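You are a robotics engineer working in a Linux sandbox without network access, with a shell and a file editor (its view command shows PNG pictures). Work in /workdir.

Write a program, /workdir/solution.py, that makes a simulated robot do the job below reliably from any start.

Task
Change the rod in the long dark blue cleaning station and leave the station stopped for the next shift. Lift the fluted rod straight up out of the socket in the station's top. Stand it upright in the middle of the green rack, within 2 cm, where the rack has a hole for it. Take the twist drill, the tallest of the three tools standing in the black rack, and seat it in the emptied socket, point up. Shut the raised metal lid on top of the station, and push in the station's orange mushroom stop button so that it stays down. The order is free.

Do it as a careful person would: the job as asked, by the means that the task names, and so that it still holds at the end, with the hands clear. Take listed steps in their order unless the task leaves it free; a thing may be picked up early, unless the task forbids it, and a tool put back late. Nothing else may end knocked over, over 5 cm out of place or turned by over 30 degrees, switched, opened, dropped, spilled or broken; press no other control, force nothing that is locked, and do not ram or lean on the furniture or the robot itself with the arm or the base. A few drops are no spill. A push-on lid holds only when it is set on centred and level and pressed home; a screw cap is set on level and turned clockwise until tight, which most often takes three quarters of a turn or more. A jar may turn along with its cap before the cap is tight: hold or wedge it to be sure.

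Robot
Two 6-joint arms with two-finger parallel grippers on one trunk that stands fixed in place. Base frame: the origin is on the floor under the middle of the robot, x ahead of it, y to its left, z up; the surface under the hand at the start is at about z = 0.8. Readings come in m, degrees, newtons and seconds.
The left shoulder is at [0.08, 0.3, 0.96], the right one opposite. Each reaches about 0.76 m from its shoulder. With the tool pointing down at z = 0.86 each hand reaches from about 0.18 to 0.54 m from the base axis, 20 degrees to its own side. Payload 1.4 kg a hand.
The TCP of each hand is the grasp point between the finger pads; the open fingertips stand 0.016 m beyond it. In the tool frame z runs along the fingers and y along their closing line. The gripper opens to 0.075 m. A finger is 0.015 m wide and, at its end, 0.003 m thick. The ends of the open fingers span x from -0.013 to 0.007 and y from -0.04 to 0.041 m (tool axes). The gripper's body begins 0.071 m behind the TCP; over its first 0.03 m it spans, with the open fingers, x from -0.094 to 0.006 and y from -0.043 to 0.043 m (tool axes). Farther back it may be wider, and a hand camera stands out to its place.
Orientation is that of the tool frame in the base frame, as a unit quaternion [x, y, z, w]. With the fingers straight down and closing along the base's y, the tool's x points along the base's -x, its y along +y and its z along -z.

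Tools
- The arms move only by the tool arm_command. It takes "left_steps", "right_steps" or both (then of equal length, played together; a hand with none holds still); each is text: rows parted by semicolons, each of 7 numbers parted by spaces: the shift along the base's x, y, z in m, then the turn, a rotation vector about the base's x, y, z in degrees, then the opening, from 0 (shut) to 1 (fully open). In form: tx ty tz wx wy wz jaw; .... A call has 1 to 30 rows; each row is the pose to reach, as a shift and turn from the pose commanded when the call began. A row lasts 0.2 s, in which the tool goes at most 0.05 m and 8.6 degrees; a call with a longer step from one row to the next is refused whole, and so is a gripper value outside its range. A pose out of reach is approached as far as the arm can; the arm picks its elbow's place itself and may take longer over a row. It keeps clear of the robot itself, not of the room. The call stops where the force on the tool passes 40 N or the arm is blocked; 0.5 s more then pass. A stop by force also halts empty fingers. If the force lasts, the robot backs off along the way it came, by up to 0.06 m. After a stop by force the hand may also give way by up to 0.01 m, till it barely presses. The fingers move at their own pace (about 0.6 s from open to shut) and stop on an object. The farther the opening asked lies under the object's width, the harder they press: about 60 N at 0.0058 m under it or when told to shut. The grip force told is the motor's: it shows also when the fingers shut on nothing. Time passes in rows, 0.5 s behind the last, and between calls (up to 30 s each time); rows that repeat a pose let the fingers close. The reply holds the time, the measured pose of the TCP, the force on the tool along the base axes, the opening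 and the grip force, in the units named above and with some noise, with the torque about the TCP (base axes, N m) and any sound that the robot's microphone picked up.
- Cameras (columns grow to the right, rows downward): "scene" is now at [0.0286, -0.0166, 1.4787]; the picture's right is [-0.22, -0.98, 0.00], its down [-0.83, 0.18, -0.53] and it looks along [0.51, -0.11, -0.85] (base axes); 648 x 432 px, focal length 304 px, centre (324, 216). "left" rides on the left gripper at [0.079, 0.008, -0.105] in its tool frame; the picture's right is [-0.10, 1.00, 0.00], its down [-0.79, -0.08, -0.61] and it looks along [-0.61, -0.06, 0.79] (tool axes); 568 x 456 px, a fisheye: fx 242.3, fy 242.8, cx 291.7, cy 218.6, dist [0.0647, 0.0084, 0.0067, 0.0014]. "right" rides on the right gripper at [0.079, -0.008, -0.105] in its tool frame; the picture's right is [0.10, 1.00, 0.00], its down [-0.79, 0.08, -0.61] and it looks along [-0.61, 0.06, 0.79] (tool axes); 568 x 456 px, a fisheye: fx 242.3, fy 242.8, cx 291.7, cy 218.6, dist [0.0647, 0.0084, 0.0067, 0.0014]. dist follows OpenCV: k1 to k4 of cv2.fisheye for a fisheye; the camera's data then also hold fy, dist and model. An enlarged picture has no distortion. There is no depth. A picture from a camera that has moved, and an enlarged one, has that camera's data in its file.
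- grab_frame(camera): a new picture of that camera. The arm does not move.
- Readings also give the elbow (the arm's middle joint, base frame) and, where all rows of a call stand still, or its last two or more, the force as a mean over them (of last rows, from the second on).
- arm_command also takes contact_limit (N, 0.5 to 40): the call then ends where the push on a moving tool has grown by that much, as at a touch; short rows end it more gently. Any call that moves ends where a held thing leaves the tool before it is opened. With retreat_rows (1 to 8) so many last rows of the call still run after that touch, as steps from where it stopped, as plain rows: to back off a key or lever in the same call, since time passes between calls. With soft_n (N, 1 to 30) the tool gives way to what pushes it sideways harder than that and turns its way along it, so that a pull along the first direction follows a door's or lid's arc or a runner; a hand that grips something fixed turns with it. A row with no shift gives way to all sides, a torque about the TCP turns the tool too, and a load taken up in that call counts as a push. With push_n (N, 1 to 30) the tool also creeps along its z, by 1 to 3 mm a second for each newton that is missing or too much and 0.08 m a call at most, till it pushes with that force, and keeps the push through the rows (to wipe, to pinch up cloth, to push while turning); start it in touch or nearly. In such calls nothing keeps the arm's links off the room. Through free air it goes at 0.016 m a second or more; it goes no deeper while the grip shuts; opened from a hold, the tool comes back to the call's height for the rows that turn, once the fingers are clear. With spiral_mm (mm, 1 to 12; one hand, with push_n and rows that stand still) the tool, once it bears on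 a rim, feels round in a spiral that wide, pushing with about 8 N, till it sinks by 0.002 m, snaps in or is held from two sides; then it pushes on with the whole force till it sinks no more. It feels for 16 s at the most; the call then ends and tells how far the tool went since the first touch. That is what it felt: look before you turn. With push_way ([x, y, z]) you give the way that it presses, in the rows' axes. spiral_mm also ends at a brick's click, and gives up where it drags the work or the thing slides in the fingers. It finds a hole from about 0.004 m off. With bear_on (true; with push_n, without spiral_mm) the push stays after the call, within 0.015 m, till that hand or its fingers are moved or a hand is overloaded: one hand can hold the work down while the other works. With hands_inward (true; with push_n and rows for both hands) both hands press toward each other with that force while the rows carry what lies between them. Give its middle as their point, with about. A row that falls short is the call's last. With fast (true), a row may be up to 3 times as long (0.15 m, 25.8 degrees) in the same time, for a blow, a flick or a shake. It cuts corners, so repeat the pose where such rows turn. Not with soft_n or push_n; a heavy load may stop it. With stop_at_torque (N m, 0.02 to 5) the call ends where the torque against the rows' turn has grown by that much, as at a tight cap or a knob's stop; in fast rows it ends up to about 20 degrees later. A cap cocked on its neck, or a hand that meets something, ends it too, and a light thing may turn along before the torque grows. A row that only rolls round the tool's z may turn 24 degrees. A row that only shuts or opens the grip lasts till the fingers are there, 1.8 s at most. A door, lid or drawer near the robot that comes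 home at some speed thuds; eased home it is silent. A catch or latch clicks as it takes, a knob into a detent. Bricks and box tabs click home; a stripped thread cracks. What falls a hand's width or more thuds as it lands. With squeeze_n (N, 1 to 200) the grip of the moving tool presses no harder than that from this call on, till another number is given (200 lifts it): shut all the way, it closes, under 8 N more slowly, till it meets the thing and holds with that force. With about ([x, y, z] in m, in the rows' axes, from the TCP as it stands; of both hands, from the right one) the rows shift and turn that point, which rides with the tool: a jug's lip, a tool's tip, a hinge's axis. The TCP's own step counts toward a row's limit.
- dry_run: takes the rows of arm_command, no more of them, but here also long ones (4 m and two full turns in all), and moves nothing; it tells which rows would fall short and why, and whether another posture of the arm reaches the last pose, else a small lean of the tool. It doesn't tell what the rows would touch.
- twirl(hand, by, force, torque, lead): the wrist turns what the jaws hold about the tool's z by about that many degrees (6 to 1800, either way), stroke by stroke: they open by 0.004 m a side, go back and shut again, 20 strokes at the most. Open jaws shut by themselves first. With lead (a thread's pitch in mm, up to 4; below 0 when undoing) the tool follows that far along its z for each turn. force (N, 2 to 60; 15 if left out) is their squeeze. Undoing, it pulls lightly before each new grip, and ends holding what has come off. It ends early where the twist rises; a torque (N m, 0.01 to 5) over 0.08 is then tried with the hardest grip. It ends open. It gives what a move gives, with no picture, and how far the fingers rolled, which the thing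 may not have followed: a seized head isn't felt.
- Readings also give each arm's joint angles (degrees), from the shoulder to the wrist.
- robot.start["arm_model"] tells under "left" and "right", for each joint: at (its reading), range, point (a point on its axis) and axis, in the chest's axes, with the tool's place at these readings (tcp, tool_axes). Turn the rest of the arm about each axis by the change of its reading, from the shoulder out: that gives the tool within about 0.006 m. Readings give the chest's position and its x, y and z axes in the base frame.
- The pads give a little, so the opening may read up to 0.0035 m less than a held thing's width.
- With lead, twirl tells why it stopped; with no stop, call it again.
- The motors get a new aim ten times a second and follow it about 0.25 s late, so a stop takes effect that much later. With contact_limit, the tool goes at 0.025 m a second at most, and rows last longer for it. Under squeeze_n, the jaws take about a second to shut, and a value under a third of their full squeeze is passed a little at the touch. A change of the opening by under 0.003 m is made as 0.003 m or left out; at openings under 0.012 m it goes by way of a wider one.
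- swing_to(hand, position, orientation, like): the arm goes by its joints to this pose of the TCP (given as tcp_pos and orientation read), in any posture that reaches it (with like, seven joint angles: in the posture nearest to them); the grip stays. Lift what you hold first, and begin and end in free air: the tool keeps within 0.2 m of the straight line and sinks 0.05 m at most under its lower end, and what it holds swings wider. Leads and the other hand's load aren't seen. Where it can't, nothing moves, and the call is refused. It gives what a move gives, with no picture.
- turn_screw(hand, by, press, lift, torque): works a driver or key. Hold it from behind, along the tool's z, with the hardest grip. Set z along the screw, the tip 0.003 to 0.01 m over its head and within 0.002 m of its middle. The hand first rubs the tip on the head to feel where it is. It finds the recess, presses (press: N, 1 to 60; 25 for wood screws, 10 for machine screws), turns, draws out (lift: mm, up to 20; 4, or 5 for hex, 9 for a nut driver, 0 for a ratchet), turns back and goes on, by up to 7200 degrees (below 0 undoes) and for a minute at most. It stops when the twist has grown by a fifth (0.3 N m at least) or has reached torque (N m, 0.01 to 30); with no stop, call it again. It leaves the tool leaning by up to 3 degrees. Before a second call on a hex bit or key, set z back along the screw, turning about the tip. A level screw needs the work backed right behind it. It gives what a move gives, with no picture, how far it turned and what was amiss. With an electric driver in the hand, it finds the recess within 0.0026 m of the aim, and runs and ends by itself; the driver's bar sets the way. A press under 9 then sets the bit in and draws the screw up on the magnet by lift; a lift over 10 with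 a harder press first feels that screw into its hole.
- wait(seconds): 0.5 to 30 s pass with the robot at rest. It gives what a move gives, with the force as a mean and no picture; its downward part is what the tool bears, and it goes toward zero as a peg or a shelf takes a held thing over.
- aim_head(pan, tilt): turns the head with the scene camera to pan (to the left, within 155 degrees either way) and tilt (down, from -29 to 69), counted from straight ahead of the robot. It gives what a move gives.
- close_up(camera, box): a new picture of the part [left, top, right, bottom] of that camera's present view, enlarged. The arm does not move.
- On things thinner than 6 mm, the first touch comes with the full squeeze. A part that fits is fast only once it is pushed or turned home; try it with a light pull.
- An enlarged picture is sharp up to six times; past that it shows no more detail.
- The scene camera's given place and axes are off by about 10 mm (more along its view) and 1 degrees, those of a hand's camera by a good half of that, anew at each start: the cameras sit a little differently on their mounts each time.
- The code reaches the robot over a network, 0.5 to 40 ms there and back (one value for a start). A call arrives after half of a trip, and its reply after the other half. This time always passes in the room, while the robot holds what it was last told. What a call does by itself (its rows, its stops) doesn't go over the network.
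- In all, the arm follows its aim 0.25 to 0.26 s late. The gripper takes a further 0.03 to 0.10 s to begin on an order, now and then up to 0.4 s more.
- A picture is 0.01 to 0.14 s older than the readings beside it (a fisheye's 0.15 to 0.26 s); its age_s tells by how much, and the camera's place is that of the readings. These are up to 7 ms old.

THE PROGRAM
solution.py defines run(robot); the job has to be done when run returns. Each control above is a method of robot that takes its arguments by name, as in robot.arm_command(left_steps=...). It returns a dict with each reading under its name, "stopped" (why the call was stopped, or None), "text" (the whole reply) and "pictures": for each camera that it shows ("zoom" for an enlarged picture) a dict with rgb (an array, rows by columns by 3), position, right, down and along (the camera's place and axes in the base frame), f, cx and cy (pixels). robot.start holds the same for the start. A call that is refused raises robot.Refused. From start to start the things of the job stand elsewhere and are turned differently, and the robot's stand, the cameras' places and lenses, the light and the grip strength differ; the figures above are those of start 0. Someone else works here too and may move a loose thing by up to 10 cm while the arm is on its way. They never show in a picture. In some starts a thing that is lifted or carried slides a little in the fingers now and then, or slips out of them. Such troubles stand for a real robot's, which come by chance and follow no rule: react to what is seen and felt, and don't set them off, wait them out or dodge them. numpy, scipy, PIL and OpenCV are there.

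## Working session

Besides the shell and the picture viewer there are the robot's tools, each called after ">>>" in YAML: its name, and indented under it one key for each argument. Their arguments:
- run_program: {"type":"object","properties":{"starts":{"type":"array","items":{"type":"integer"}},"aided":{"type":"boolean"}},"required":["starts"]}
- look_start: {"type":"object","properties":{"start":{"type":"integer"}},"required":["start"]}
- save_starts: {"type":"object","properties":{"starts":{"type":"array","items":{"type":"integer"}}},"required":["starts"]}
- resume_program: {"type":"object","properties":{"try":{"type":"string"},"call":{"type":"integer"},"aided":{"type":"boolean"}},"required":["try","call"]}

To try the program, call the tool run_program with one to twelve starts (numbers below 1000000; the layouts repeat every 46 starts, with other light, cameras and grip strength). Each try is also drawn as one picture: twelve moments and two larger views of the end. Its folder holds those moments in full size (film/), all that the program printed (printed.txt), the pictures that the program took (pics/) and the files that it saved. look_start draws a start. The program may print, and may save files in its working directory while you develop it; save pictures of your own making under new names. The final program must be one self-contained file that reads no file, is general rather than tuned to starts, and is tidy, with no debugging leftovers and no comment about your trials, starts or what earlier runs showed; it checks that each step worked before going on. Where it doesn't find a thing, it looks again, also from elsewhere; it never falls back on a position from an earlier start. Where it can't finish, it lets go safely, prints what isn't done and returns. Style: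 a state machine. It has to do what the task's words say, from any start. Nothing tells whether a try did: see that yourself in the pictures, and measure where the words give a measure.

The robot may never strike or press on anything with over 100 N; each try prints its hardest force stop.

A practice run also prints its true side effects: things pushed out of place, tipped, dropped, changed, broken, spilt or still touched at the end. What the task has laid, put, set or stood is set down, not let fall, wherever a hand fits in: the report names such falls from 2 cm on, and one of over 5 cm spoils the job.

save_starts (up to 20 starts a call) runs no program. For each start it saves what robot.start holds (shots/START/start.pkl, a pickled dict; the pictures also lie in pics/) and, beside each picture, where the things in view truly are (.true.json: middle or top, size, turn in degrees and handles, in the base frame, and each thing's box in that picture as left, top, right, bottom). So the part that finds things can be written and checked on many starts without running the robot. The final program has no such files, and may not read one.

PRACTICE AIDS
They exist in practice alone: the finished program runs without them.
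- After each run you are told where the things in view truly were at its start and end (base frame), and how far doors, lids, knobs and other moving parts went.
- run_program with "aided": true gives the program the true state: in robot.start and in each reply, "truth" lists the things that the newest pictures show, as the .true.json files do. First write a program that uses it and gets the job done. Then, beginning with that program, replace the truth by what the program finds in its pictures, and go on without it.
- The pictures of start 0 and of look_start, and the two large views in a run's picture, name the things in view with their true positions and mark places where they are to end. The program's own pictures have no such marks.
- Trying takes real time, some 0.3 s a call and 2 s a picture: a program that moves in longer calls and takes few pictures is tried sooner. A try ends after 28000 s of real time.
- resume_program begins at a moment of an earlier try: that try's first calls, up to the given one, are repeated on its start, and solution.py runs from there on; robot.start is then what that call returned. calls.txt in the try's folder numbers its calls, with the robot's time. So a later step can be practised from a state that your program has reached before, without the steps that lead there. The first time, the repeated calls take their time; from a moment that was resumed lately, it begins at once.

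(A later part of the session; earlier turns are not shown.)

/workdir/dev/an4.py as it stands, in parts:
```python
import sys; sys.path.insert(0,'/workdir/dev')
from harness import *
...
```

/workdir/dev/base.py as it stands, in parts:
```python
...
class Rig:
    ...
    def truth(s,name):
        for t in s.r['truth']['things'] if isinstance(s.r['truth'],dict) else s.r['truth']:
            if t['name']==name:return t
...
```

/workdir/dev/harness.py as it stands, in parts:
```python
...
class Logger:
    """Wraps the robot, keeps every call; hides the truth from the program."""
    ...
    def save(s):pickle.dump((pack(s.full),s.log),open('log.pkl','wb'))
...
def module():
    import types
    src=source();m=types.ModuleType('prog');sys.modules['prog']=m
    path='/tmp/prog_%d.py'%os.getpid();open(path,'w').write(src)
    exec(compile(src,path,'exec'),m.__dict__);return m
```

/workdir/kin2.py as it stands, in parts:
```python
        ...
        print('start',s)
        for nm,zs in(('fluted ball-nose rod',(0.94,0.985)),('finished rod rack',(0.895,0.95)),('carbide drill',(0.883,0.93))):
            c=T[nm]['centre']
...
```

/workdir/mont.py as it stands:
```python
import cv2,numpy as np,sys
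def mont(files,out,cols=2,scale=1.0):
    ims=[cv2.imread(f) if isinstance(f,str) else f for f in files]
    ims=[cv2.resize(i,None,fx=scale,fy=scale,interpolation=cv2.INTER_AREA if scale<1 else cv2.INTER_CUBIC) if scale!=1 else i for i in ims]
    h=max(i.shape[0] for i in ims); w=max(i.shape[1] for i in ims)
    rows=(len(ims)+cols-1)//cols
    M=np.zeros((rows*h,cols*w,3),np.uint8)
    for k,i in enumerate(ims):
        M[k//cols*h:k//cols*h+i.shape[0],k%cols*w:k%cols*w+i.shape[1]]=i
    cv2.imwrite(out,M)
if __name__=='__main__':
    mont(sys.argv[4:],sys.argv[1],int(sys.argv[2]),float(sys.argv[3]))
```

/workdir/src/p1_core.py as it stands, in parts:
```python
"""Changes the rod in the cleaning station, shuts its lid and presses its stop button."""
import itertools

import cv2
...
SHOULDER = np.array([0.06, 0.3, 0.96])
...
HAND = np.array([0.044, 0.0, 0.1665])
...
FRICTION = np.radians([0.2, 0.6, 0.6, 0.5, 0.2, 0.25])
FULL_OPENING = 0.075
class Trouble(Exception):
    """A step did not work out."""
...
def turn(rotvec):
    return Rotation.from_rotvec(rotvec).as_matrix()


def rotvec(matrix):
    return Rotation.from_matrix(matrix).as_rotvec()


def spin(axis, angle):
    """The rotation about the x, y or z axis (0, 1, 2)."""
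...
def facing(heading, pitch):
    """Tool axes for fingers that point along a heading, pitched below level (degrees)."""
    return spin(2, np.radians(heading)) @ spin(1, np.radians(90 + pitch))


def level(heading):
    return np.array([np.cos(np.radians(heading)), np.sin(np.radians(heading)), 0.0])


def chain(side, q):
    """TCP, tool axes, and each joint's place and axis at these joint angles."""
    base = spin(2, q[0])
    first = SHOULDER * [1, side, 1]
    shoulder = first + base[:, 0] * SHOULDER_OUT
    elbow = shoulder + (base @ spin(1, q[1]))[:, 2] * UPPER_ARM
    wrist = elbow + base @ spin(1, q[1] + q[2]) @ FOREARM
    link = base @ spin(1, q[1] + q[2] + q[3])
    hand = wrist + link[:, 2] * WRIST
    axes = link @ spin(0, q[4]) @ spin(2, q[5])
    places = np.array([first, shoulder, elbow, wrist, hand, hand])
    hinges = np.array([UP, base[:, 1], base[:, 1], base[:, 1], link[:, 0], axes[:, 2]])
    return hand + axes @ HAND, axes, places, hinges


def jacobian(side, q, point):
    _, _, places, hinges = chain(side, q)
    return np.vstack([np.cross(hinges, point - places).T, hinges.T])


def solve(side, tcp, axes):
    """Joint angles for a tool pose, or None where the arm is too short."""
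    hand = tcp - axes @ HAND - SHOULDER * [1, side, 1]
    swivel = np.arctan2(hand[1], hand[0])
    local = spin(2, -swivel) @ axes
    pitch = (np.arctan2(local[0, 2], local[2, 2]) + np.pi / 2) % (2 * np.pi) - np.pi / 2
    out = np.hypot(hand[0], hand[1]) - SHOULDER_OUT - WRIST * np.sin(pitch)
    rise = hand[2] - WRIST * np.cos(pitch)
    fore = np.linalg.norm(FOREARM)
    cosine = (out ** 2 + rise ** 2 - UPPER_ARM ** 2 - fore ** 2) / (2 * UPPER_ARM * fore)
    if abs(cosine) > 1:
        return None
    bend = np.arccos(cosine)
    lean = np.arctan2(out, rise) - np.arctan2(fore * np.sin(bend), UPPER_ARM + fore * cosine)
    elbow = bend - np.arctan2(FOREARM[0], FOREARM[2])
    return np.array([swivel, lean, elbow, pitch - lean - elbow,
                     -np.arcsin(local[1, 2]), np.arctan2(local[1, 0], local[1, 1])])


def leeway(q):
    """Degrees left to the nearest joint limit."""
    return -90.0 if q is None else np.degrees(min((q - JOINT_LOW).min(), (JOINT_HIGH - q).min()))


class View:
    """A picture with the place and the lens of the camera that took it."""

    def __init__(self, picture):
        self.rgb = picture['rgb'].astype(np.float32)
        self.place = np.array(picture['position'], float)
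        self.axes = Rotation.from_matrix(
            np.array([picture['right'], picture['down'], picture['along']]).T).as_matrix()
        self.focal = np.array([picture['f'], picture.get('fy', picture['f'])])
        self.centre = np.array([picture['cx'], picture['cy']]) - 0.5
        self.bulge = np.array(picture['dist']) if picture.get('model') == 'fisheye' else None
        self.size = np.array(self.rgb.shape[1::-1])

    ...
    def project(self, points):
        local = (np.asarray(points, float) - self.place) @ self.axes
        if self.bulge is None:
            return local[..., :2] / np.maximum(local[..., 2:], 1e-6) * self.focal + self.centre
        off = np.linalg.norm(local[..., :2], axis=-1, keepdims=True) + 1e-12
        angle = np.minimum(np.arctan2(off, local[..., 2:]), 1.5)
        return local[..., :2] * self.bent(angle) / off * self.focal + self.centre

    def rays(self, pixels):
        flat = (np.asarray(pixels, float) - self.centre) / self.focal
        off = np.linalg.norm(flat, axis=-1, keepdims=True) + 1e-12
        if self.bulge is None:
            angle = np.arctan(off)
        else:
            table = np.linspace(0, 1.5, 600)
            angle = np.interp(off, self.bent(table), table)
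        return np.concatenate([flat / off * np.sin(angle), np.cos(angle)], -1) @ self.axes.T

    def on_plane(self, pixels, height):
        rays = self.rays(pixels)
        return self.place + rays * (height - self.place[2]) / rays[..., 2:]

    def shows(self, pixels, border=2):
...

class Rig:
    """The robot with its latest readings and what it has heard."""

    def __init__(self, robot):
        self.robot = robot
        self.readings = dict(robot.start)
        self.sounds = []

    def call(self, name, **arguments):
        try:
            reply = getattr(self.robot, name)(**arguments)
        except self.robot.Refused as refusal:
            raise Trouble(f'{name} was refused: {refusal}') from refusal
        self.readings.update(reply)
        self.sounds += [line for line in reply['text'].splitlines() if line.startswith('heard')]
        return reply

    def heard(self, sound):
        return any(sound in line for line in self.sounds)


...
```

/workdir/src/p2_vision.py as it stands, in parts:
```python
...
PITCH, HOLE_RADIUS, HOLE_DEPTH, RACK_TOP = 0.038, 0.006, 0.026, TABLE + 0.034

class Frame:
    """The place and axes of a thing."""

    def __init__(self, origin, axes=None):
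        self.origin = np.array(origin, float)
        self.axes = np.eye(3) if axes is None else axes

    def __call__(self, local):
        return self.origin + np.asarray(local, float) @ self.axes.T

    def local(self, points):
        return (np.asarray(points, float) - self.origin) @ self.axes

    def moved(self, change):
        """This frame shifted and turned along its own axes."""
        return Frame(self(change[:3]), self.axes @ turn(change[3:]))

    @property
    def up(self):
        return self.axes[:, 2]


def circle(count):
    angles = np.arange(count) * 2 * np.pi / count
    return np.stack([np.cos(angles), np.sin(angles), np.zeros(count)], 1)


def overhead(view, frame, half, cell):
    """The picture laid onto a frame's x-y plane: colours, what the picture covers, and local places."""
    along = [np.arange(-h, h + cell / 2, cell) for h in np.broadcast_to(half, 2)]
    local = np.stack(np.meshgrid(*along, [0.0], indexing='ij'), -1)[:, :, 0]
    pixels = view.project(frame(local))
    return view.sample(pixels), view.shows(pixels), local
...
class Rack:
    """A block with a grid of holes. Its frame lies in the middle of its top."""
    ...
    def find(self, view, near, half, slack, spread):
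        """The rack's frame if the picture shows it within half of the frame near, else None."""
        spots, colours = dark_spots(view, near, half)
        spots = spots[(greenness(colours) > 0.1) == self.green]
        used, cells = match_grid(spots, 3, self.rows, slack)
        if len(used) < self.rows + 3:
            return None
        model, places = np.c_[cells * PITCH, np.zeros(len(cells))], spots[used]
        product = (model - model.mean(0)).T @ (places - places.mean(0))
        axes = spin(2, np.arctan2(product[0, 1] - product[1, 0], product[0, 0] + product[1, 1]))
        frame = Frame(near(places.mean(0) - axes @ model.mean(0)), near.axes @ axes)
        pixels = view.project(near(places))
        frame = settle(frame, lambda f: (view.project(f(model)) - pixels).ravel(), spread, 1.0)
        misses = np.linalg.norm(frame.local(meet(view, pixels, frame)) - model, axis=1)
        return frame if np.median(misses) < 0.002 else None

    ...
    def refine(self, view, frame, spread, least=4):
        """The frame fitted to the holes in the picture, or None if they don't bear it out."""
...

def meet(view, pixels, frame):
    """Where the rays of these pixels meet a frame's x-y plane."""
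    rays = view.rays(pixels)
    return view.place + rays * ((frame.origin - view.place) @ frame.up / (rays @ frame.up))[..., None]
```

View /workdir/pics/m.png

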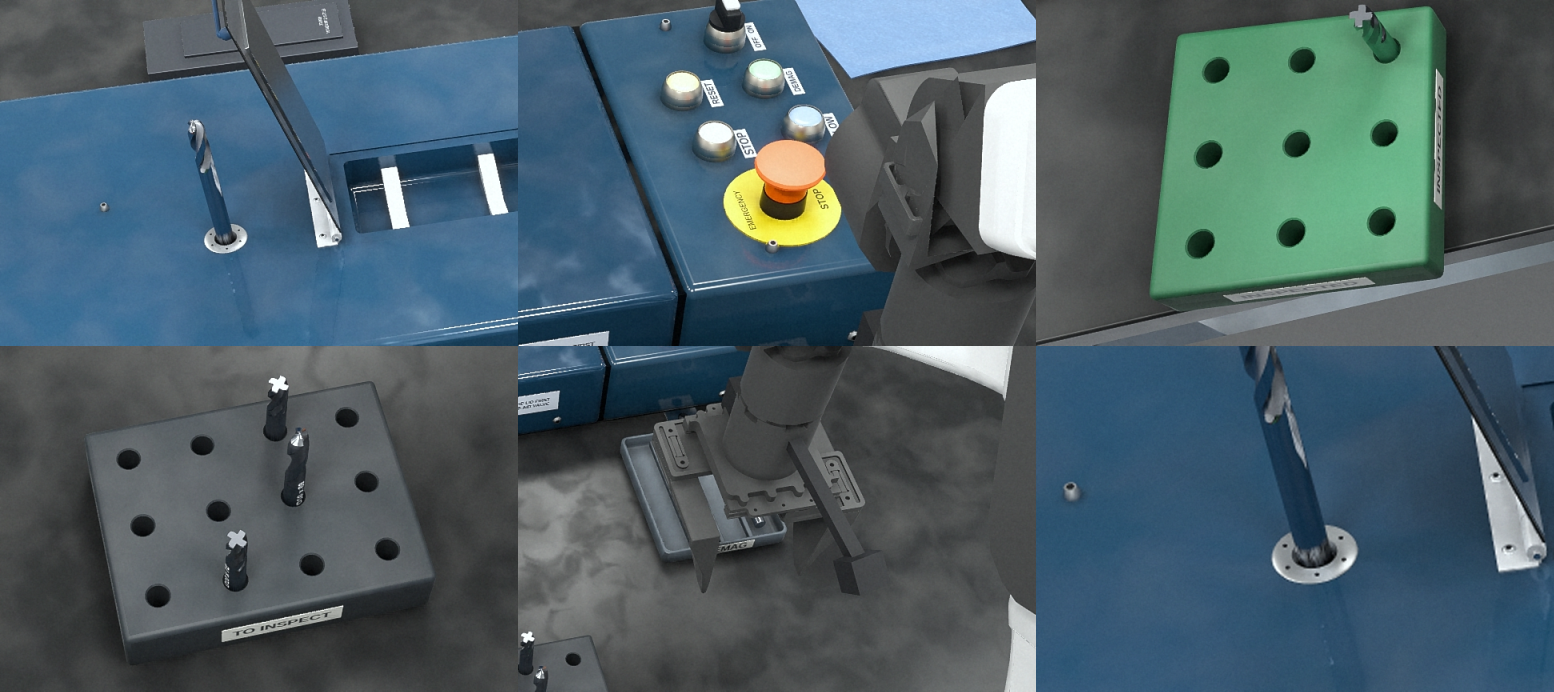

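```bash
cd /workdir; python3 - <<'EOF'
import re
s=open('src/p1_core.py').read()
a=s.index('class Rig:')
head=s[:a]
head=head.replace("import itertools\n","import copy\nimport itertools\n")
head=head.replace("class View:",'''class Frame:
    """The place and axes of a thing."""

    def __init__(self, origin, axes=None):
        self.origin = np.array(origin, float)
        self.axes = np.eye(3) if axes is None else axes

    def __call__(self, local):
        return self.origin + np.asarray(local, float) @ self.axes.T

    def __mul__(self, other):
        return Frame(self(other.origin), self.axes @ other.axes)

    def local(self, points):
        return (np.asarray(points, float) - self.origin) @ self.axes

    def inverse(self):
        return Frame(self.local(np.zeros(3)), self.axes.T)

    def moved(self, change):
        """This frame shifted and turned along its own axes."""
        return self * Frame(change[:3], turn(change[3:]))

    def shifted(self, shift):
        return Frame(self.origin + shift, self.axes)

    @property
    def up(self):
        return self.axes[:, 2]


class View:''')
head=head.replace("""        self.place = np.array(picture['position'], float)
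        self.axes = Rotation.from_matrix(
            np.array([picture['right'], picture['down'], picture['along']]).T).as_matrix()
""","""        axes = np.array([picture['right'], picture['down'], picture['along']]).T
        self.camera = Frame(picture['position'], Rotation.from_matrix(axes).as_matrix())
""")
head=head.replace("local = (np.asarray(points, float) - self.place) @ self.axes","local = self.camera.local(points)").replace("np.cos(angle)], -1) @ self.axes.T","np.cos(angle)], -1) @ self.camera.axes.T")
head=head.replace('''    def on_plane(self, pixels, height):
        rays = self.rays(pixels)
        return self.place + rays * (height - self.place[2]) / rays[..., 2:]
''','''    def meet(self, pixels, frame):
        """Where the rays of these pixels meet a frame's x-y plane, in that frame."""
        rays, eye = self.rays(pixels) @ frame.axes, frame.local(self.camera.origin)
        return eye - rays * eye[2] / rays[..., 2:]

    def carried(self, motion):
        """The same picture, with the camera's place moved."""
        other = copy.copy(self)
        other.camera = motion * self.camera
        return other

    def box(self, points, least):
        """A square of the picture round these points, at least so many pixels wide."""
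        pixels = self.project(points).reshape(-1, 2)
        low, high = np.clip(pixels.min(0), 0, self.size), np.clip(pixels.max(0), 0, self.size)
        half = np.minimum(max(least, (high - low).max()), self.size) / 2
        middle = np.clip((low + high) / 2, half, self.size - half)
        return [int(v) for v in np.r_[middle - half, middle + half]]
''')
head=head.replace("""    return hand + axes @ HAND, axes, places, hinges
""","""    return Frame(hand + axes @ HAND, axes), places, hinges
""").replace('"""TCP, tool axes, and each','"""The tool\'s frame, and each').replace("_, _, places, hinges = chain","_, places, hinges = chain")
head=head.replace("def solve(side, tcp, axes):","def solve(side, tool):").replace("hand = tcp - axes @ HAND - SHOULDER","hand = tool(-HAND) - SHOULDER").replace("spin(2, -swivel) @ axes","spin(2, -swivel) @ tool.axes")
# put Frame before chain
i=head.index('class Frame:');j=head.index('class View:');fr=head[i:j];head=head[:i]+head[j:]
head=head.replace('def chain(side, q):',fr+'def chain(side, q):')
open('src/p1_core.py','w').write(head.rstrip()+'\n')
EOF
cat > src/p3_arm.py <<'EOF'
class Rig:
    """The robot with its latest readings, what it has heard, and its head camera."""

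    def __init__(self, robot):
        self.robot = robot
        self.readings = dict(robot.start)
        self.sounds = []

    def call(self, name, **arguments):
        try:
            reply = getattr(self.robot, name)(**arguments)
        except self.robot.Refused as refusal:
            raise Trouble(f'{name} was refused: {refusal}') from refusal
        self.readings.update(reply)
        self.sounds += [line for line in reply['text'].splitlines() if line.startswith('heard')]
        return reply

    def heard(self, sound):
        return any(sound in line for line in self.sounds)

    def picture(self, camera, box=None):
        if box is None:
            return View(self.call('grab_frame', camera=camera)['pictures'][camera])
        return View(self.call('close_up', camera=camera, box=box)['pictures']['zoom'])

    def head(self, pan, tilt):
        self.call('aim_head', pan=float(pan), tilt=float(tilt))
        return self.picture('scene')


class Arm:
    """One arm with its camera. Poses are true ones, as far as the camera has told the errors of the readings."""

    def __init__(self, rig, name):
        self.rig, self.name = rig, name
        self.side = 1 if name == 'left' else -1
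        self.signs = np.array([-self.side, 1, 1, 1, -self.side, -self.side])
        self.bias = np.zeros(6)
        self.mount = np.zeros(3)
        self.evidence = []
        self.aim = self.read()
        self.opening = FULL_OPENING
        self.lens = View(rig.robot.start['pictures'][name]).carried(self.tool().inverse())

    def read(self):
        """The motors' angles, sharpened by the finer reading of the TCP."""
        told = np.array(self.rig.readings[self.name + '_joint angles'])[[0, 1, 3, 4, 5, 6]]
        q = np.radians(told - [0, 0, 0, 0, 90, 0]) * self.signs
        tcp = chain(self.side, q)[0].origin
        shifts = jacobian(self.side, q, tcp)[:3]
        miss = self.rig.readings[self.name + '_tcp_pos'] - tcp
        return q + shifts.T @ np.linalg.solve(shifts @ shifts.T + 0.01 * np.eye(3), miss)

    def joints(self):
        return self.read() + self.bias

    def tool(self, q=None):
        return chain(self.side, self.joints() if q is None else q)[0]

    def width(self):
        return self.rig.readings[self.name + '_grip_width']

    def look(self, points=None, least=95):
        """A picture from the hand, enlarged round the points if there are any."""
        tool = self.tool() * Frame(self.mount)
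        box = None if points is None else self.lens.carried(tool).box(points, least)
        return self.rig.picture(self.name, box).carried(tool * self.tool(self.read()).inverse())

    def learn(self, frame, height):
        """Works a level thing of known height, just seen, into the joints' errors; gives its frame anew."""
        held = self.tool().inverse() * frame
        moves = jacobian(self.side, self.joints(), frame.origin)[[4, 3, 2]] * [[1], [-1], [1]]
        misses = np.r_[-frame.up[:2], height - frame.origin[2]] + moves @ self.bias
        self.evidence.append(np.c_[moves, misses] / [[0.008], [0.008], [0.002]])
        rows = np.vstack(self.evidence + [np.c_[np.diag(1 / np.radians([1, 1, 1, 2, 2, 2])), np.zeros(6)]])
        self.bias = np.linalg.lstsq(rows[:, :6], rows[:, 6], rcond=None)[0]
        return self.tool() * held

    def play(self, aims, **options):
        """Sends these motor aims as rows, split where a step is too long. Tells why it stopped, if it did."""
        rows = []
        for last, aim in zip([self.aim] + aims, aims):
            for parts in itertools.count(1):
                steps = [last + (aim - last) * k / parts for k in range(parts + 1)]
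                hops = [self.tool(a).inverse() * self.tool(b) for a, b in zip(steps, steps[1:])]
                if all(np.linalg.norm(h.origin) < 0.045 and np.linalg.norm(rotvec(h.axes)) < 0.14 for h in hops):
                    break
            rows += steps[1:]
        for first in range(0, len(rows), 30):
            start, batch = self.tool(self.aim), rows[first:first + 30]
            table = [[*(tool.origin - start.origin), *np.degrees(rotvec(tool.axes @ start.axes.T)),
                      self.opening / FULL_OPENING] for tool in map(self.tool, batch)]
            text = '; '.join(' '.join(f'{value:.6f}' for value in row) for row in table)
            stopped = self.rig.call('arm_command', **{self.name + '_steps': text}, **options)['stopped']
            self.aim = self.read() if stopped else batch[-1]
            if stopped:
                return stopped
        return None

    def follow(self, path, **options):
        """Takes the joints along a path, each motor's aim ahead of it by the joint's friction."""
        at, aim, aims = self.joints(), self.aim, []
        for q in path:
            moving = np.abs(q - at) > 0.002
            aim = np.where(moving, q - self.bias + FRICTION * np.sign(q - at), aim)
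            at = np.where(moving, q, at)
            aims.append(aim)
        stopped = self.play(aims + [aim], **options)
        if stopped:
            raise Trouble(f'the {self.name} arm was stopped: {stopped}')

    def nudge(self, change):
        """Turns the joints by a little. A joint that stuck the last time is urged harder."""
        q, way = self.read(), np.sign(change)
        lead = way * np.clip(way * (self.aim - q), 0.7 * FRICTION, 2.2 * FRICTION)
        aim = np.where(np.abs(change) > 0.0007, q + change + lead, self.aim)
        return self.play([aim, aim])

    def reach(self, tool):
        q = solve(self.side, tool)
        if q is None or leeway(q - self.bias) < 0.5:
            raise Trouble(f'the {self.name} arm cannot reach {np.round(tool.origin, 3)}')
        return q

    def line(self, goal, step=0.02, **options):
        """Moves the tool along a straight line."""
        start = self.tool()
        hop = start.inverse() * goal
        change = np.r_[hop.origin, rotvec(hop.axes)]
        count = int(max(np.linalg.norm(change[:3]) / step, np.linalg.norm(change[3:]) / 0.09)) + 1
        self.follow([self.reach(start.moved(change * k / count)) for k in range(1, count + 1)], **options)

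    def swing(self, *goals):
        """Moves all joints evenly to each set of angles in turn, easing in and out."""
        path = []
        for start, goal in zip((self.joints(),) + goals, goals):
            count = int(np.abs(goal - start).max() / 0.07) + 2
            path += [start + (goal - start) * (1 - np.cos(np.pi * k / count)) / 2 for k in range(1, count + 1)]
        self.follow(path)

    def grip(self, opening):
        self.opening = opening
        self.play([self.aim] * 5)

    def anchor(self, q):
        """Swings to these motor angles by the robot's own planner, which makes the aim known exactly."""
        tool = self.tool(q)
        told = np.degrees(q * self.signs) + [0, 0, 0, 0, 90, 0]
        self.rig.call('swing_to', hand=self.name, position=tool.origin.tolist(),
                      orientation=Rotation.from_matrix(tool.axes).as_quat().tolist(),
                      like=np.insert(told, 2, 0.0).tolist())
        self.aim = q.copy()
EOF
python3 - <<'EOF'
s=open('/workdir/src/p2_vision.py').read()
i=s.index('class Frame:');j=s.index('def circle(')
s=s[:i]+s[j:]
s=s[:s.index('def meet(view')].rstrip()+'\n'
s=s.replace("frame.local(meet(view, pixels, frame)) - model","view.meet(pixels, frame) - model")
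open('/workdir/src/p2_vision.py','w').write(s)
EOF
cat > solution.py <<'EOF'
import sys; sys.path.insert(0,'/workdir/dev')
from harness import *
P=module();globals().update({k:v for k,v in P.__dict__.items() if not k.startswith('__')})
def run(robot):
    robot=Logger(robot)
    try: go(robot)
    finally: robot.save()
def fold(j1):return np.r_[j1,np.radians([-20,115,50,0,0])]
def go(robot):
    g=Rig(robot);L,R=Arm(g,'left'),Arm(g,'right')
    for a in (L,R):
        a.line(a.tool().shifted([0,0,0.12]))
        a.anchor(np.radians([40*a.side,-20,100,-15,0,0]))
        g.call('wait',seconds=0.5)
        a.look();a.look(a.tool()([[0,-0.058,0.016],[0,0.058,0.016]]))
        a.swing(fold(a.side*1.4))
    v=g.head(0,55)
    rod=np.array(robot.truth['fluted ball-nose rod']['centre']);rod[2]=0.877
    stop=rod+[-0.046,-0.398,0]
    g.picture('scene',v.box([stop],100));g.picture('scene',v.box([rod],100))
    a=L if rod[1]>-0.05 else R
    S=np.array([.03,.03,.03,.1,.1,.3])
    def az(a,p):return np.degrees(np.arctan2(p[1]-0.3*a.side,p[0]-0.06))
    first=True
    for K in (Rack('green',3,True),Rack('black',4,False)):
        f=K.find(v,Frame([0.4,0,RACK_TOP]),(0.25,0.75),0.15,np.array([.1,.1,.003,.003,.003,.3]))
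        if f is None:print('no',K.name);continue
        for pitch in (60,70,80,90):
            q=solve(a.side,Frame(f.origin+[0,0,0.15],facing(az(a,f.origin),pitch)))
            if leeway(q)>5:break
        a.swing(*([fold(q[0])] if first else []),q);first=False
        w=a.look();h=K.find(w,Frame(f.origin),0.13,0.4,S)
        if h is None:print('lost',K.name);continue
        w=a.look(h(K.holes*1.4));h=K.refine(w,h,S) or h
        print(K.name,pitch,h.origin,h.up,len(K.debug[0]),end=' ');h=a.learn(h,RACK_TOP);print(h.origin,h.up,np.round(np.degrees(a.bias),1))
    hd=az(a,rod)
    a.swing(a.reach(Frame(rod-0.25*level(hd)+[0,0,0.17],facing(hd,35))),a.reach(Frame(rod-0.11*level(hd)+[0,0,0.14],facing(hd,33))))
    a.look(rod+circle(8)*0.09);a.look(rod+circle(8)*0.03)
    a.grip(0.03)
    a.line(Frame(rod-0.045*level(hd)+[0,0,0.085],facing(hd,15)))
    a.look();a.look(rod+circle(8)*0.035)
    a.line(Frame(rod-0.2*level(hd)+[0,0,0.15],facing(hd,25)));a.swing(fold(a.joints()[0]),fold(a.side*1.4))
    a=R if stop[1]<0 else L;hd=az(a,stop)
    q=a.reach(Frame(stop-0.11*level(hd)+[0,0,0.13],facing(hd,33)))
    a.swing(fold(q[0]),q);a.look();a.look(stop+circle(8)*0.07)
    a.swing(fold(q[0]))
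EOF
python3 -c "
import solution" && sed -n 40,75p src/p1_core.py
```

```text
def spin(axis, angle):
    """The rotation about the x, y or z axis (0, 1, 2)."""
    i, j = (axis + 1) % 3, (axis + 2) % 3
    matrix = np.eye(3)
    matrix[i, i] = matrix[j, j] = np.cos(angle)
    matrix[j, i] = np.sin(angle)
    matrix[i, j] = -matrix[j, i]
    return matrix


def align(a, b):
    """The shortest rotation that takes direction a to direction b."""
    axis = np.cross(a, b)
    size = np.linalg.norm(axis)
    return turn(axis * np.arctan2(size, a @ b) / max(size, 1e-12))


def facing(heading, pitch):
    """Tool axes for fingers that point along a heading, pitched below level (degrees)."""
    return spin(2, np.radians(heading)) @ spin(1, np.radians(90 + pitch))


def level(heading):
    return np.array([np.cos(np.radians(heading)), np.sin(np.radians(heading)), 0.0])


class Frame:
    """The place and axes of a thing."""

    def __init__(self, origin, axes=None):
        self.origin = np.array(origin, float)
        self.axes = np.eye(3) if axes is None else axes

    def __call__(self, local):
```

>>> run_program:
  starts: [0,12,22,25,7,20]
  aided: true

```text
start 0: the program ran to its end; ended at 64 s after 38 calls; force stops 0; side effects: none; picture: runs/014_start0/film.png
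truly, at the start (base frame, m): fluted ball-nose rod middle [0.742, 0.061, 0.906], turned 0.0 degrees; finished rod rack middle [0.242, 0.174, 0.817], turned -6.0 degrees; carbide drill middle [0.337, -0.119, 0.852], turned 141.0 degrees; station rod socket top [0.742, 0.061, 0.856], turned 0.0 degrees; demagnetiser lid middle [0.764, 0.01, 0.946], turned to 105.0 degrees (shut 0.0, open 105.0); station emergency stop middle [0.696, -0.337, 0.899], slid to 0.0 (shut 0.0, open 0.006); thick end mill middle [0.422, 0.348, 0.81], turned -90.0 degrees; red rod tray middle [0.422, 0.36, 0.808], turned 0.0 degrees; green rod tray middle [0.422, 0.22, 0.808], turned 0.0 degrees; grey rod tray middle [0.535, -0.32, 0.808], turned 0.0 degrees; carbide rod blank middle [0.535, -0.358, 0.809], turned -90.0 degrees; short end mill middle [0.375, -0.119, 0.844], turned -125.0 degrees; short end mill middle [0.276, 0.133, 0.844], turned -6.0 degrees; incoming rod rack middle [0.337, -0.1, 0.817], turned 0.0 degrees; short end mill middle [0.299, -0.081, 0.844], turned 47.0 degrees
truly, at the end (base frame, m): fluted ball-nose rod middle [0.742, 0.061, 0.906], turned 0.0 degrees; finished rod rack middle [0.242, 0.174, 0.817], turned -6.0 degrees; carbide drill middle [0.337, -0.119, 0.852], turned 141.0 degrees; station rod socket top [0.742, 0.061, 0.856], turned 0.0 degrees; demagnetiser lid middle [0.764, 0.01, 0.946], turned to 105.0 degrees (shut 0.0, open 105.0); station emergency stop middle [0.696, -0.337, 0.899], slid to 0.0 (shut 0.0, open 0.006); short end mill middle [0.375, -0.119, 0.844], turned -125.0 degrees; carbide rod blank middle [0.535, -0.358, 0.809], turned -90.0 degrees; grey rod tray middle [0.535, -0.32, 0.808], turned 0.0 degrees; short end mill middle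 [0.299, -0.081, 0.844], turned 47.0 degrees; incoming rod rack middle [0.337, -0.1, 0.817], turned 0.0 degrees; red rod tray middle [0.422, 0.36, 0.808], turned 0.0 degrees; thick end mill middle [0.422, 0.348, 0.81], turned -90.0 degrees; stop button middle [0.757, -0.311, 0.882], slid to -0.0 (shut 0.0, open 0.004)
truly, parts that move: demagnetiser lid turns from 0 (shut) to 105 (open) degrees: 105 at the start, 105 to 105 on the way, 105 at the end; station emergency stop slides from 0 (shut) to 6 (open) mm: 0 at the start, 0 to 0 on the way, 0 at the end; station power selector turns from 0 (shut) to 60 (open) degrees: 60 at the start, 60 to 60 on the way, 60 at the end; stop button slides from 0 (shut) to 4 (open) mm: -0 at the start, -0 to -0 on the way, -0 at the end; blow button slides from 0 (shut) to 4 (open) mm: -0 at the start, -0 to -0 on the way, -0 at the end; reset button slides from 0 (shut) to 4 (open) mm: -0 at the start, -0 to -0 on the way, -0 at the end; demag button slides from 0 (shut) to 4 (open) mm: -0 at the start, -0 to -0 on the way, -0 at the end
green 60 [0.2478 0.1648 0.8457] [-0.0298  0.041   0.9987] 8 [0.2387 0.1771 0.8353] [0.0008 0.0004 1.    ] [ 0.   0.7  1.2  0.9 -0.9  0.5]
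black 60 [ 0.3347 -0.1027  0.8373] [-0.0024  0.0144  0.9999] 7 [ 0.3353 -0.1017  0.8345] [-0.0013  0.0074  1.    ] [ 0.   1.2  1.   1.  -1.   0.6]

start 12: the program ran to its end; ended at 62 s after 37 calls; force stops 0; side effects: none; picture: runs/014_start12/film.png
truly, at the start (base frame, m): fluted ball-nose rod middle [0.742, -0.139, 0.906], turned 0.0 degrees; finished rod rack middle [0.274, -0.101, 0.817], turned 97.0 degrees; carbide drill middle [0.371, -0.313, 0.852], turned 143.0 degrees; station rod socket top [0.742, -0.139, 0.856], turned 0.0 degrees; demagnetiser lid middle [0.764, -0.19, 0.946], turned to 105.0 degrees (shut 0.0, open 105.0); station emergency stop middle [0.696, -0.537, 0.899], slid to 0.0 (shut 0.0, open 0.006); short end mill middle [0.409, -0.312, 0.844], turned -124.0 degrees; incoming rod rack middle [0.37, -0.294, 0.817], turned 2.0 degrees; short end mill middle [0.332, -0.277, 0.844], turned 49.0 degrees; red rod tray middle [0.455, 0.16, 0.808], turned 0.0 degrees; thick end mill middle [0.455, 0.148, 0.81], turned -90.0 degrees; grey rod tray middle [0.535, -0.52, 0.808], turned 0.0 degrees; short end mill middle [0.307, -0.059, 0.844], turned 97.0 degrees; green rod tray middle [0.455, 0.02, 0.808], turned 0.0 degrees; carbide rod blank middle [0.535, -0.558, 0.809], turned -90.0 degrees
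truly, at the end (base frame, m): fluted ball-nose rod middle [0.742, -0.139, 0.906], turned 0.0 degrees; finished rod rack middle [0.274, -0.101, 0.817], turned 97.0 degrees; carbide drill middle [0.371, -0.313, 0.852], turned 143.0 degrees; station rod socket top [0.742, -0.139, 0.856], turned 0.0 degrees; demagnetiser lid middle [0.764, -0.19, 0.946], turned to 105.0 degrees (shut 0.0, open 105.0); station emergency stop middle [0.696, -0.537, 0.899], slid to 0.0 (shut 0.0, open 0.006); short end mill middle [0.409, -0.312, 0.844], turned -124.0 degrees; short end mill middle [0.332, -0.277, 0.844], turned 49.0 degrees; incoming rod rack middle [0.37, -0.294, 0.817], turned 2.0 degrees; grey rod tray middle [0.535, -0.52, 0.808], turned 0.0 degrees; carbide rod blank middle [0.535, -0.558, 0.809], turned -90.0 degrees; short end mill middle [0.307, -0.059, 0.844], turned 97.0 degrees
truly, parts that move: demagnetiser lid turns from 0 (shut) to 105 (open) degrees: 105 at the start, 105 to 105 on the way, 105 at the end; station emergency stop slides from 0 (shut) to 6 (open) mm: 0 at the start, 0 to 0 on the way, 0 at the end; station power selector turns from 0 (shut) to 60 (open) degrees: 60 at the start, 60 to 60 on the way, 60 at the end; stop button slides from 0 (shut) to 4 (open) mm: -0 at the start, -0 to -0 on the way, -0 at the end; reset button slides from 0 (shut) to 4 (open) mm: -0 at the start, -0 to -0 on the way, -0 at the end; demag button slides from 0 (shut) to 4 (open) mm: -0 at the start, -0 to -0 on the way, -0 at the end; blow button slides from 0 (shut) to 4 (open) mm: -0 at the start, -0 to -0 on the way, -0 at the end
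green 60 [ 0.2769 -0.0975  0.8373] [-0.011  -0.0194  0.9998] 8 [ 0.2732 -0.1037  0.8341] [-0.0003 -0.0008  1.    ] [ 0.   0.2  0.2  0.8  0.3 -0.2]
black 60 [ 0.3659 -0.3003  0.8327] [0.0017 0.0113 0.9999] 9 [ 0.3659 -0.2986  0.8333] [0.0008 0.0058 1.    ] [0.  0.1 0.1 0.9 0.1 0. ]

start 22: the program ran to its end; ended at 58 s after 36 calls; force stops 0; side effects: none; picture: runs/014_start22/film.png
truly, at the start (base frame, m): fluted ball-nose rod middle [0.742, 0.461, 0.906], turned 0.0 degrees; finished rod rack middle [0.251, 0.564, 0.817], turned 44.0 degrees; carbide drill middle [0.327, 0.281, 0.852], turned 141.0 degrees; demagnetiser lid middle [0.764, 0.41, 0.946], turned to 105.0 degrees (shut 0.0, open 105.0); station emergency stop middle [0.696, 0.063, 0.899], slid to 0.0 (shut 0.0, open 0.006); short end mill middle [0.365, 0.281, 0.844], turned -125.0 degrees; incoming rod rack middle [0.327, 0.3, 0.817], turned 0.0 degrees; short end mill middle [0.289, 0.319, 0.844], turned 47.0 degrees; tube cap middle [0.5, -0.465, 0.901], turned 0.0 degrees; packing tube middle [0.5, -0.465, 0.85], turned 0.0 degrees; tube cap middle [0.55, -0.465, 0.901], turned 0.0 degrees; packing tube middle [0.55, -0.465, 0.85], turned 0.0 degrees; tube stand middle [0.55, -0.465, 0.82], turned 0.0 degrees; tube cap middle [0.6, -0.465, 0.901], turned 0.0 degrees; packing tube middle [0.6, -0.465, 0.85], turned 0.0 degrees; grey rod tray middle [0.535, 0.08, 0.808], turned 0.0 degrees
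truly, at the end (base frame, m): fluted ball-nose rod middle [0.742, 0.461, 0.906], turned 0.0 degrees; finished rod rack middle [0.251, 0.564, 0.817], turned 44.0 degrees; carbide drill middle [0.327, 0.281, 0.852], turned 141.0 degrees; demagnetiser lid middle [0.764, 0.41, 0.946], turned to 105.0 degrees (shut 0.0, open 105.0); station emergency stop middle [0.696, 0.063, 0.899], slid to 0.0 (shut 0.0, open 0.006); short end mill middle [0.365, 0.281, 0.844], turned -125.0 degrees; short end mill middle [0.289, 0.319, 0.844], turned 47.0 degrees; incoming rod rack middle [0.327, 0.3, 0.817], turned 0.0 degrees; grey rod tray middle [0.535, 0.08, 0.808], turned 0.0 degrees; carbide rod blank middle [0.535, 0.042, 0.809], turned -90.0 degrees; short end mill middle [0.305, 0.563, 0.844], turned 44.0 degrees; tube cap middle [0.5, -0.465, 0.901], turned 0.0 degrees; packing tube middle [0.5, -0.465, 0.85], turned 0.0 degrees
truly, parts that move: demagnetiser lid turns from 0 (shut) to 105 (open) degrees: 105 at the start, 105 to 105 on the way, 105 at the end; station emergency stop slides from 0 (shut) to 6 (open) mm: 0 at the start, 0 to 0 on the way, 0 at the end; gauge lifting lever slides from 0 (shut) to 22 (open) mm: -0 at the start, -0 to -0 on the way, -0 at the end; station power selector turns from 0 (shut) to 60 (open) degrees: 60 at the start, 60 to 60 on the way, 60 at the end; stop button slides from 0 (shut) to 4 (open) mm: -0 at the start, -0 to -0 on the way, -0 at the end; reset button slides from 0 (shut) to 4 (open) mm: -0 at the start, -0 to -0 on the way, -0 at the end; demag button slides from 0 (shut) to 4 (open) mm: -0 at the start, -0 to -0 on the way, -0 at the end; blow button slides from 0 (shut) to 4 (open) mm: -0 at the start, -0 to -0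 on the way, -0 at the end
lost green
black 60 [0.314  0.2959 0.8367] [ 0.0251 -0.0148  0.9996] 9 [0.3232 0.2917 0.8352] [ 0.0035 -0.001   1.    ] [ 0.   0.2  0.7 -2.1  0.8 -0.4]

start 25: the program ran to its end; ended at 64 s after 38 calls; force stops 0; side effects: none; picture: runs/014_start25/film.png
truly, at the start (base frame, m): fluted ball-nose rod middle [0.792, 0.311, 0.906], turned 0.0 degrees; finished rod rack middle [0.461, 0.315, 0.817], turned 18.0 degrees; carbide drill middle [0.433, 0.131, 0.852], turned 141.0 degrees; station rod socket top [0.792, 0.311, 0.856], turned 0.0 degrees; demagnetiser lid middle [0.814, 0.26, 0.946], turned to 105.0 degrees (shut 0.0, open 105.0); station emergency stop middle [0.746, -0.087, 0.899], slid to 0.0 (shut 0.0, open 0.006); short end mill middle [0.509, 0.291, 0.844], turned 18.0 degrees; short end mill middle [0.395, 0.169, 0.844], turned 47.0 degrees; incoming rod rack middle [0.433, 0.15, 0.817], turned 0.0 degrees; short end mill middle [0.471, 0.131, 0.844], turned -125.0 degrees; green rod tray middle [0.518, 0.47, 0.808], turned 0.0 degrees; carbide rod blank middle [0.585, -0.108, 0.809], turned -90.0 degrees; grey rod tray middle [0.585, -0.07, 0.808], turned 0.0 degrees; thick end mill middle [0.518, 0.598, 0.81], turned -90.0 degrees; red rod tray middle [0.518, 0.61, 0.808], turned 0.0 degrees; tube cap middle [0.55, -0.615, 0.901], turned 0.0 degrees
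truly, at the end (base frame, m): fluted ball-nose rod middle [0.792, 0.311, 0.906], turned 0.0 degrees; finished rod rack middle [0.461, 0.315, 0.817], turned 18.0 degrees; carbide drill middle [0.433, 0.131, 0.852], turned 141.0 degrees; station rod socket top [0.792, 0.311, 0.856], turned 0.0 degrees; demagnetiser lid middle [0.814, 0.26, 0.946], turned to 105.0 degrees (shut 0.0, open 105.0); station emergency stop middle [0.746, -0.087, 0.899], slid to 0.0 (shut 0.0, open 0.006); carbide rod blank middle [0.585, -0.108, 0.809], turned -90.0 degrees; grey rod tray middle [0.585, -0.07, 0.808], turned 0.0 degrees; short end mill middle [0.471, 0.131, 0.844], turned -125.0 degrees; short end mill middle [0.395, 0.169, 0.844], turned 47.0 degrees; incoming rod rack middle [0.433, 0.15, 0.817], turned 0.0 degrees
truly, parts that move: demagnetiser lid turns from 0 (shut) to 105 (open) degrees: 105 at the start, 105 to 105 on the way, 105 at the end; station emergency stop slides from 0 (shut) to 6 (open) mm: 0 at the start, 0 to 0 on the way, 0 at the end; gauge lifting lever slides from 0 (shut) to 22 (open) mm: -0 at the start, -0 to -0 on the way, -0 at the end; reset button slides from 0 (shut) to 4 (open) mm: -0 at the start, -0 to -0 on the way, -0 at the end; station power selector turns from 0 (shut) to 60 (open) degrees: 60 at the start, 60 to 60 on the way, 60 at the end; blow button slides from 0 (shut) to 4 (open) mm: -0 at the start, -0 to -0 on the way, -0 at the end; demag button slides from 0 (shut) to 4 (open) mm: -0 at the start, -0 to -0 on the way, -0 at the end
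green 60 [0.4475 0.3176 0.8502] [-0.0164 -0.0222  0.9996] 6 [0.4467 0.3113 0.8355] [ 0.003  -0.0008  1.    ] [ 0.   1.5  1.2 -1.6  1.1 -0.6]
black 60 [0.4185 0.1507 0.8367] [0.0048 0.0051 1.    ] 8 [0.4199 0.1513 0.8354] [0.0025 0.0024 1.    ] [ 0.   1.7  1.3 -1.9  0.9 -0.5]

start 7: the program ran to its end; ended at 63 s after 38 calls; force stops 0; side effects: none; picture: runs/014_start7/film.png
truly, at the start (base frame, m): fluted ball-nose rod middle [0.742, 0.061, 0.906], turned 0.0 degrees; finished rod rack middle [0.254, 0.073, 0.817], turned 105.0 degrees; carbide drill middle [0.271, -0.119, 0.852], turned 141.0 degrees; station rod socket top [0.742, 0.061, 0.856], turned 0.0 degrees; demagnetiser lid middle [0.764, 0.01, 0.946], turned to 105.0 degrees (shut 0.0, open 105.0); station emergency stop middle [0.696, -0.337, 0.899], slid to 0.0 (shut 0.0, open 0.006); thick end mill middle [0.356, 0.348, 0.81], turned -90.0 degrees; red rod tray middle [0.356, 0.36, 0.808], turned 0.0 degrees; green rod tray middle [0.356, 0.22, 0.808], turned 0.0 degrees; grey rod tray middle [0.535, -0.32, 0.808], turned 0.0 degrees; carbide rod blank middle [0.535, -0.358, 0.809], turned -90.0 degrees; short end mill middle [0.309, -0.119, 0.844], turned -125.0 degrees; short end mill middle [0.281, 0.119, 0.844], turned 105.0 degrees; incoming rod rack middle [0.271, -0.1, 0.817], turned 0.0 degrees; short end mill middle [0.233, -0.081, 0.844], turned 47.0 degrees
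truly, at the end (base frame, m): fluted ball-nose rod middle [0.742, 0.061, 0.906], turned 0.0 degrees; finished rod rack middle [0.254, 0.073, 0.817], turned 105.0 degrees; carbide drill middle [0.271, -0.119, 0.852], turned 141.0 degrees; station rod socket top [0.742, 0.061, 0.856], turned 0.0 degrees; demagnetiser lid middle [0.764, 0.01, 0.946], turned to 105.0 degrees (shut 0.0, open 105.0); station emergency stop middle [0.696, -0.337, 0.899], slid to 0.0 (shut 0.0, open 0.006); short end mill middle [0.309, -0.119, 0.844], turned -125.0 degrees; carbide rod blank middle [0.535, -0.358, 0.809], turned -90.0 degrees; grey rod tray middle [0.535, -0.32, 0.808], turned 0.0 degrees; incoming rod rack middle [0.271, -0.1, 0.817], turned 0.0 degrees; short end mill middle [0.233, -0.081, 0.844], turned 47.0 degrees; red rod tray middle [0.356, 0.36, 0.808], turned 0.0 degrees; thick end mill middle [0.356, 0.348, 0.81], turned -90.0 degrees; stop button middle [0.757, -0.311, 0.882], slid to -0.0 (shut 0.0, open 0.004); blow button middle [0.761, -0.372, 0.882], slid to -0.0 (shut 0.0, open 0.004)
truly, parts that move: demagnetiser lid turns from 0 (shut) to 105 (open) degrees: 105 at the start, 105 to 105 on the way, 105 at the end; station emergency stop slides from 0 (shut) to 6 (open) mm: 0 at the start, 0 to 0 on the way, 0 at the end; station power selector turns from 0 (shut) to 60 (open) degrees: 60 at the start, 60 to 60 on the way, 60 at the end; stop button slides from 0 (shut) to 4 (open) mm: -0 at the start, -0 to -0 on the way, -0 at the end; blow button slides from 0 (shut) to 4 (open) mm: -0 at the start, -0 to -0 on the way, -0 at the end; demag button slides from 0 (shut) to 4 (open) mm: -0 at the start, -0 to -0 on the way, -0 at the end
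green 60 [0.2547 0.0465 0.8388] [-0.0055  0.0614  0.9981] 8 [0.2513 0.0662 0.8339] [-0.0005  0.0038  1.    ] [ 0.   0.1 -0.1  2.6 -1.8  1. ]
black 60 [ 0.268  -0.109   0.8351] [0.0011 0.0105 0.9999] 6 [ 0.2683 -0.1077  0.8343] [0.0005 0.0055 1.    ] [ 0.   0.2 -0.2  2.8 -1.9  1.1]

start 20: the program ran to its end; ended at 59 s after 35 calls; force stops 0; side effects: none; picture: runs/014_start20/film.png
truly, at the start (base frame, m): fluted ball-nose rod middle [0.742, 0.361, 0.906], turned 0.0 degrees; finished rod rack middle [0.349, 0.541, 0.817], turned -39.0 degrees; carbide drill middle [0.45, 0.256, 0.852], turned 141.0 degrees; station rod socket top [0.742, 0.361, 0.856], turned 0.0 degrees; demagnetiser lid middle [0.764, 0.31, 0.946], turned to 105.0 degrees (shut 0.0, open 105.0); station emergency stop middle [0.696, -0.037, 0.899], slid to 0.0 (shut 0.0, open 0.006); short end mill middle [0.412, 0.294, 0.844], turned 47.0 degrees; incoming rod rack middle [0.45, 0.275, 0.817], turned 0.0 degrees; short end mill middle [0.488, 0.256, 0.844], turned -125.0 degrees; short end mill middle [0.355, 0.488, 0.844], turned -39.0 degrees; tube cap middle [0.5, -0.565, 0.901], turned 0.0 degrees; packing tube middle [0.5, -0.565, 0.85], turned 0.0 degrees; carbide rod blank middle [0.535, -0.058, 0.809], turned -90.0 degrees; tube cap middle [0.55, -0.565, 0.901], turned 0.0 degrees; packing tube middle [0.55, -0.565, 0.85], turned 0.0 degrees; tube stand middle [0.55, -0.565, 0.82], turned 0.0 degrees
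truly, at the end (base frame, m): fluted ball-nose rod middle [0.742, 0.361, 0.906], turned 0.0 degrees; finished rod rack middle [0.349, 0.541, 0.817], turned -39.0 degrees; carbide drill middle [0.45, 0.256, 0.852], turned 141.0 degrees; station rod socket top [0.742, 0.361, 0.856], turned 0.0 degrees; demagnetiser lid middle [0.764, 0.31, 0.946], turned to 105.0 degrees (shut 0.0, open 105.0); station emergency stop middle [0.696, -0.037, 0.899], slid to 0.0 (shut 0.0, open 0.006); short end mill middle [0.355, 0.488, 0.844], turned -39.0 degrees; carbide rod blank middle [0.535, -0.058, 0.809], turned -90.0 degrees; grey rod tray middle [0.535, -0.02, 0.808], turned 0.0 degrees
truly, parts that move: demagnetiser lid turns from 0 (shut) to 105 (open) degrees: 105 at the start, 105 to 105 on the way, 105 at the end; station emergency stop slides from 0 (shut) to 6 (open) mm: 0 at the start, 0 to 0 on the way, 0 at the end; gauge lifting lever slides from 0 (shut) to 22 (open) mm: -0 at the start, -0 to -0 on the way, -0 at the end; station power selector turns from 0 (shut) to 60 (open) degrees: 60 at the start, 60 to 60 on the way, 60 at the end; blow button slides from 0 (shut) to 4 (open) mm: -0 at the start, -0 to -0 on the way, -0 at the end; demag button slides from 0 (shut) to 4 (open) mm: -0 at the start, -0 to -0 on the way, -0 at the end; reset button slides from 0 (shut) to 4 (open) mm: -0 at the start, -0 to -0 on the way, -0 at the end
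no green
black 60 [0.4581 0.2808 0.8354] [-0.0231 -0.0312  0.9992] 8 [0.4498 0.2717 0.8338] [-0.0018 -0.0016  1.    ] [ 0.  -0.1 -0.1  1.2  1.6 -0.9]
```

```bash
cd /workdir; ls runs/014_start0/pics/*.png | xargs -n1 basename | tr '\n' ' '; python3 mont.py pics/m.png 4 0.7 runs/014_start{22,20}/pics/014_scene.png runs/014_start{0,12,22}/pics/005_left.png runs/014_start{0,12,22}/pics/006_zoom.png  runs/014_start{0,12,22,25}/pics/011_zoom.png 2>&1 | tail -1
```

```text
000_left.png 000_right.png 000_scene.png 004_left.png 005_zoom.png 011_right.png 012_zoom.png 016_scene.png 017_zoom.png 018_zoom.png 022_left.png 023_zoom.png 026_left.png 027_zoom.png 030_zoom.png 031_zoom.png 034_left.png 035_zoom.png 044_right.png 045_zoom.png 
```

```bash
cd /workdir; python3 mont.py pics/m.png 4 0.65 runs/014_start{22,20}/pics/016_scene.png runs/014_start{0,12}/pics/004_left.png runs/014_start{0,12,22,25}/pics/005_zoom.png  runs/014_start{0,12,22,25}/pics/012_zoom.png 2>&1 | tail -1
```

```text
(no output)
```

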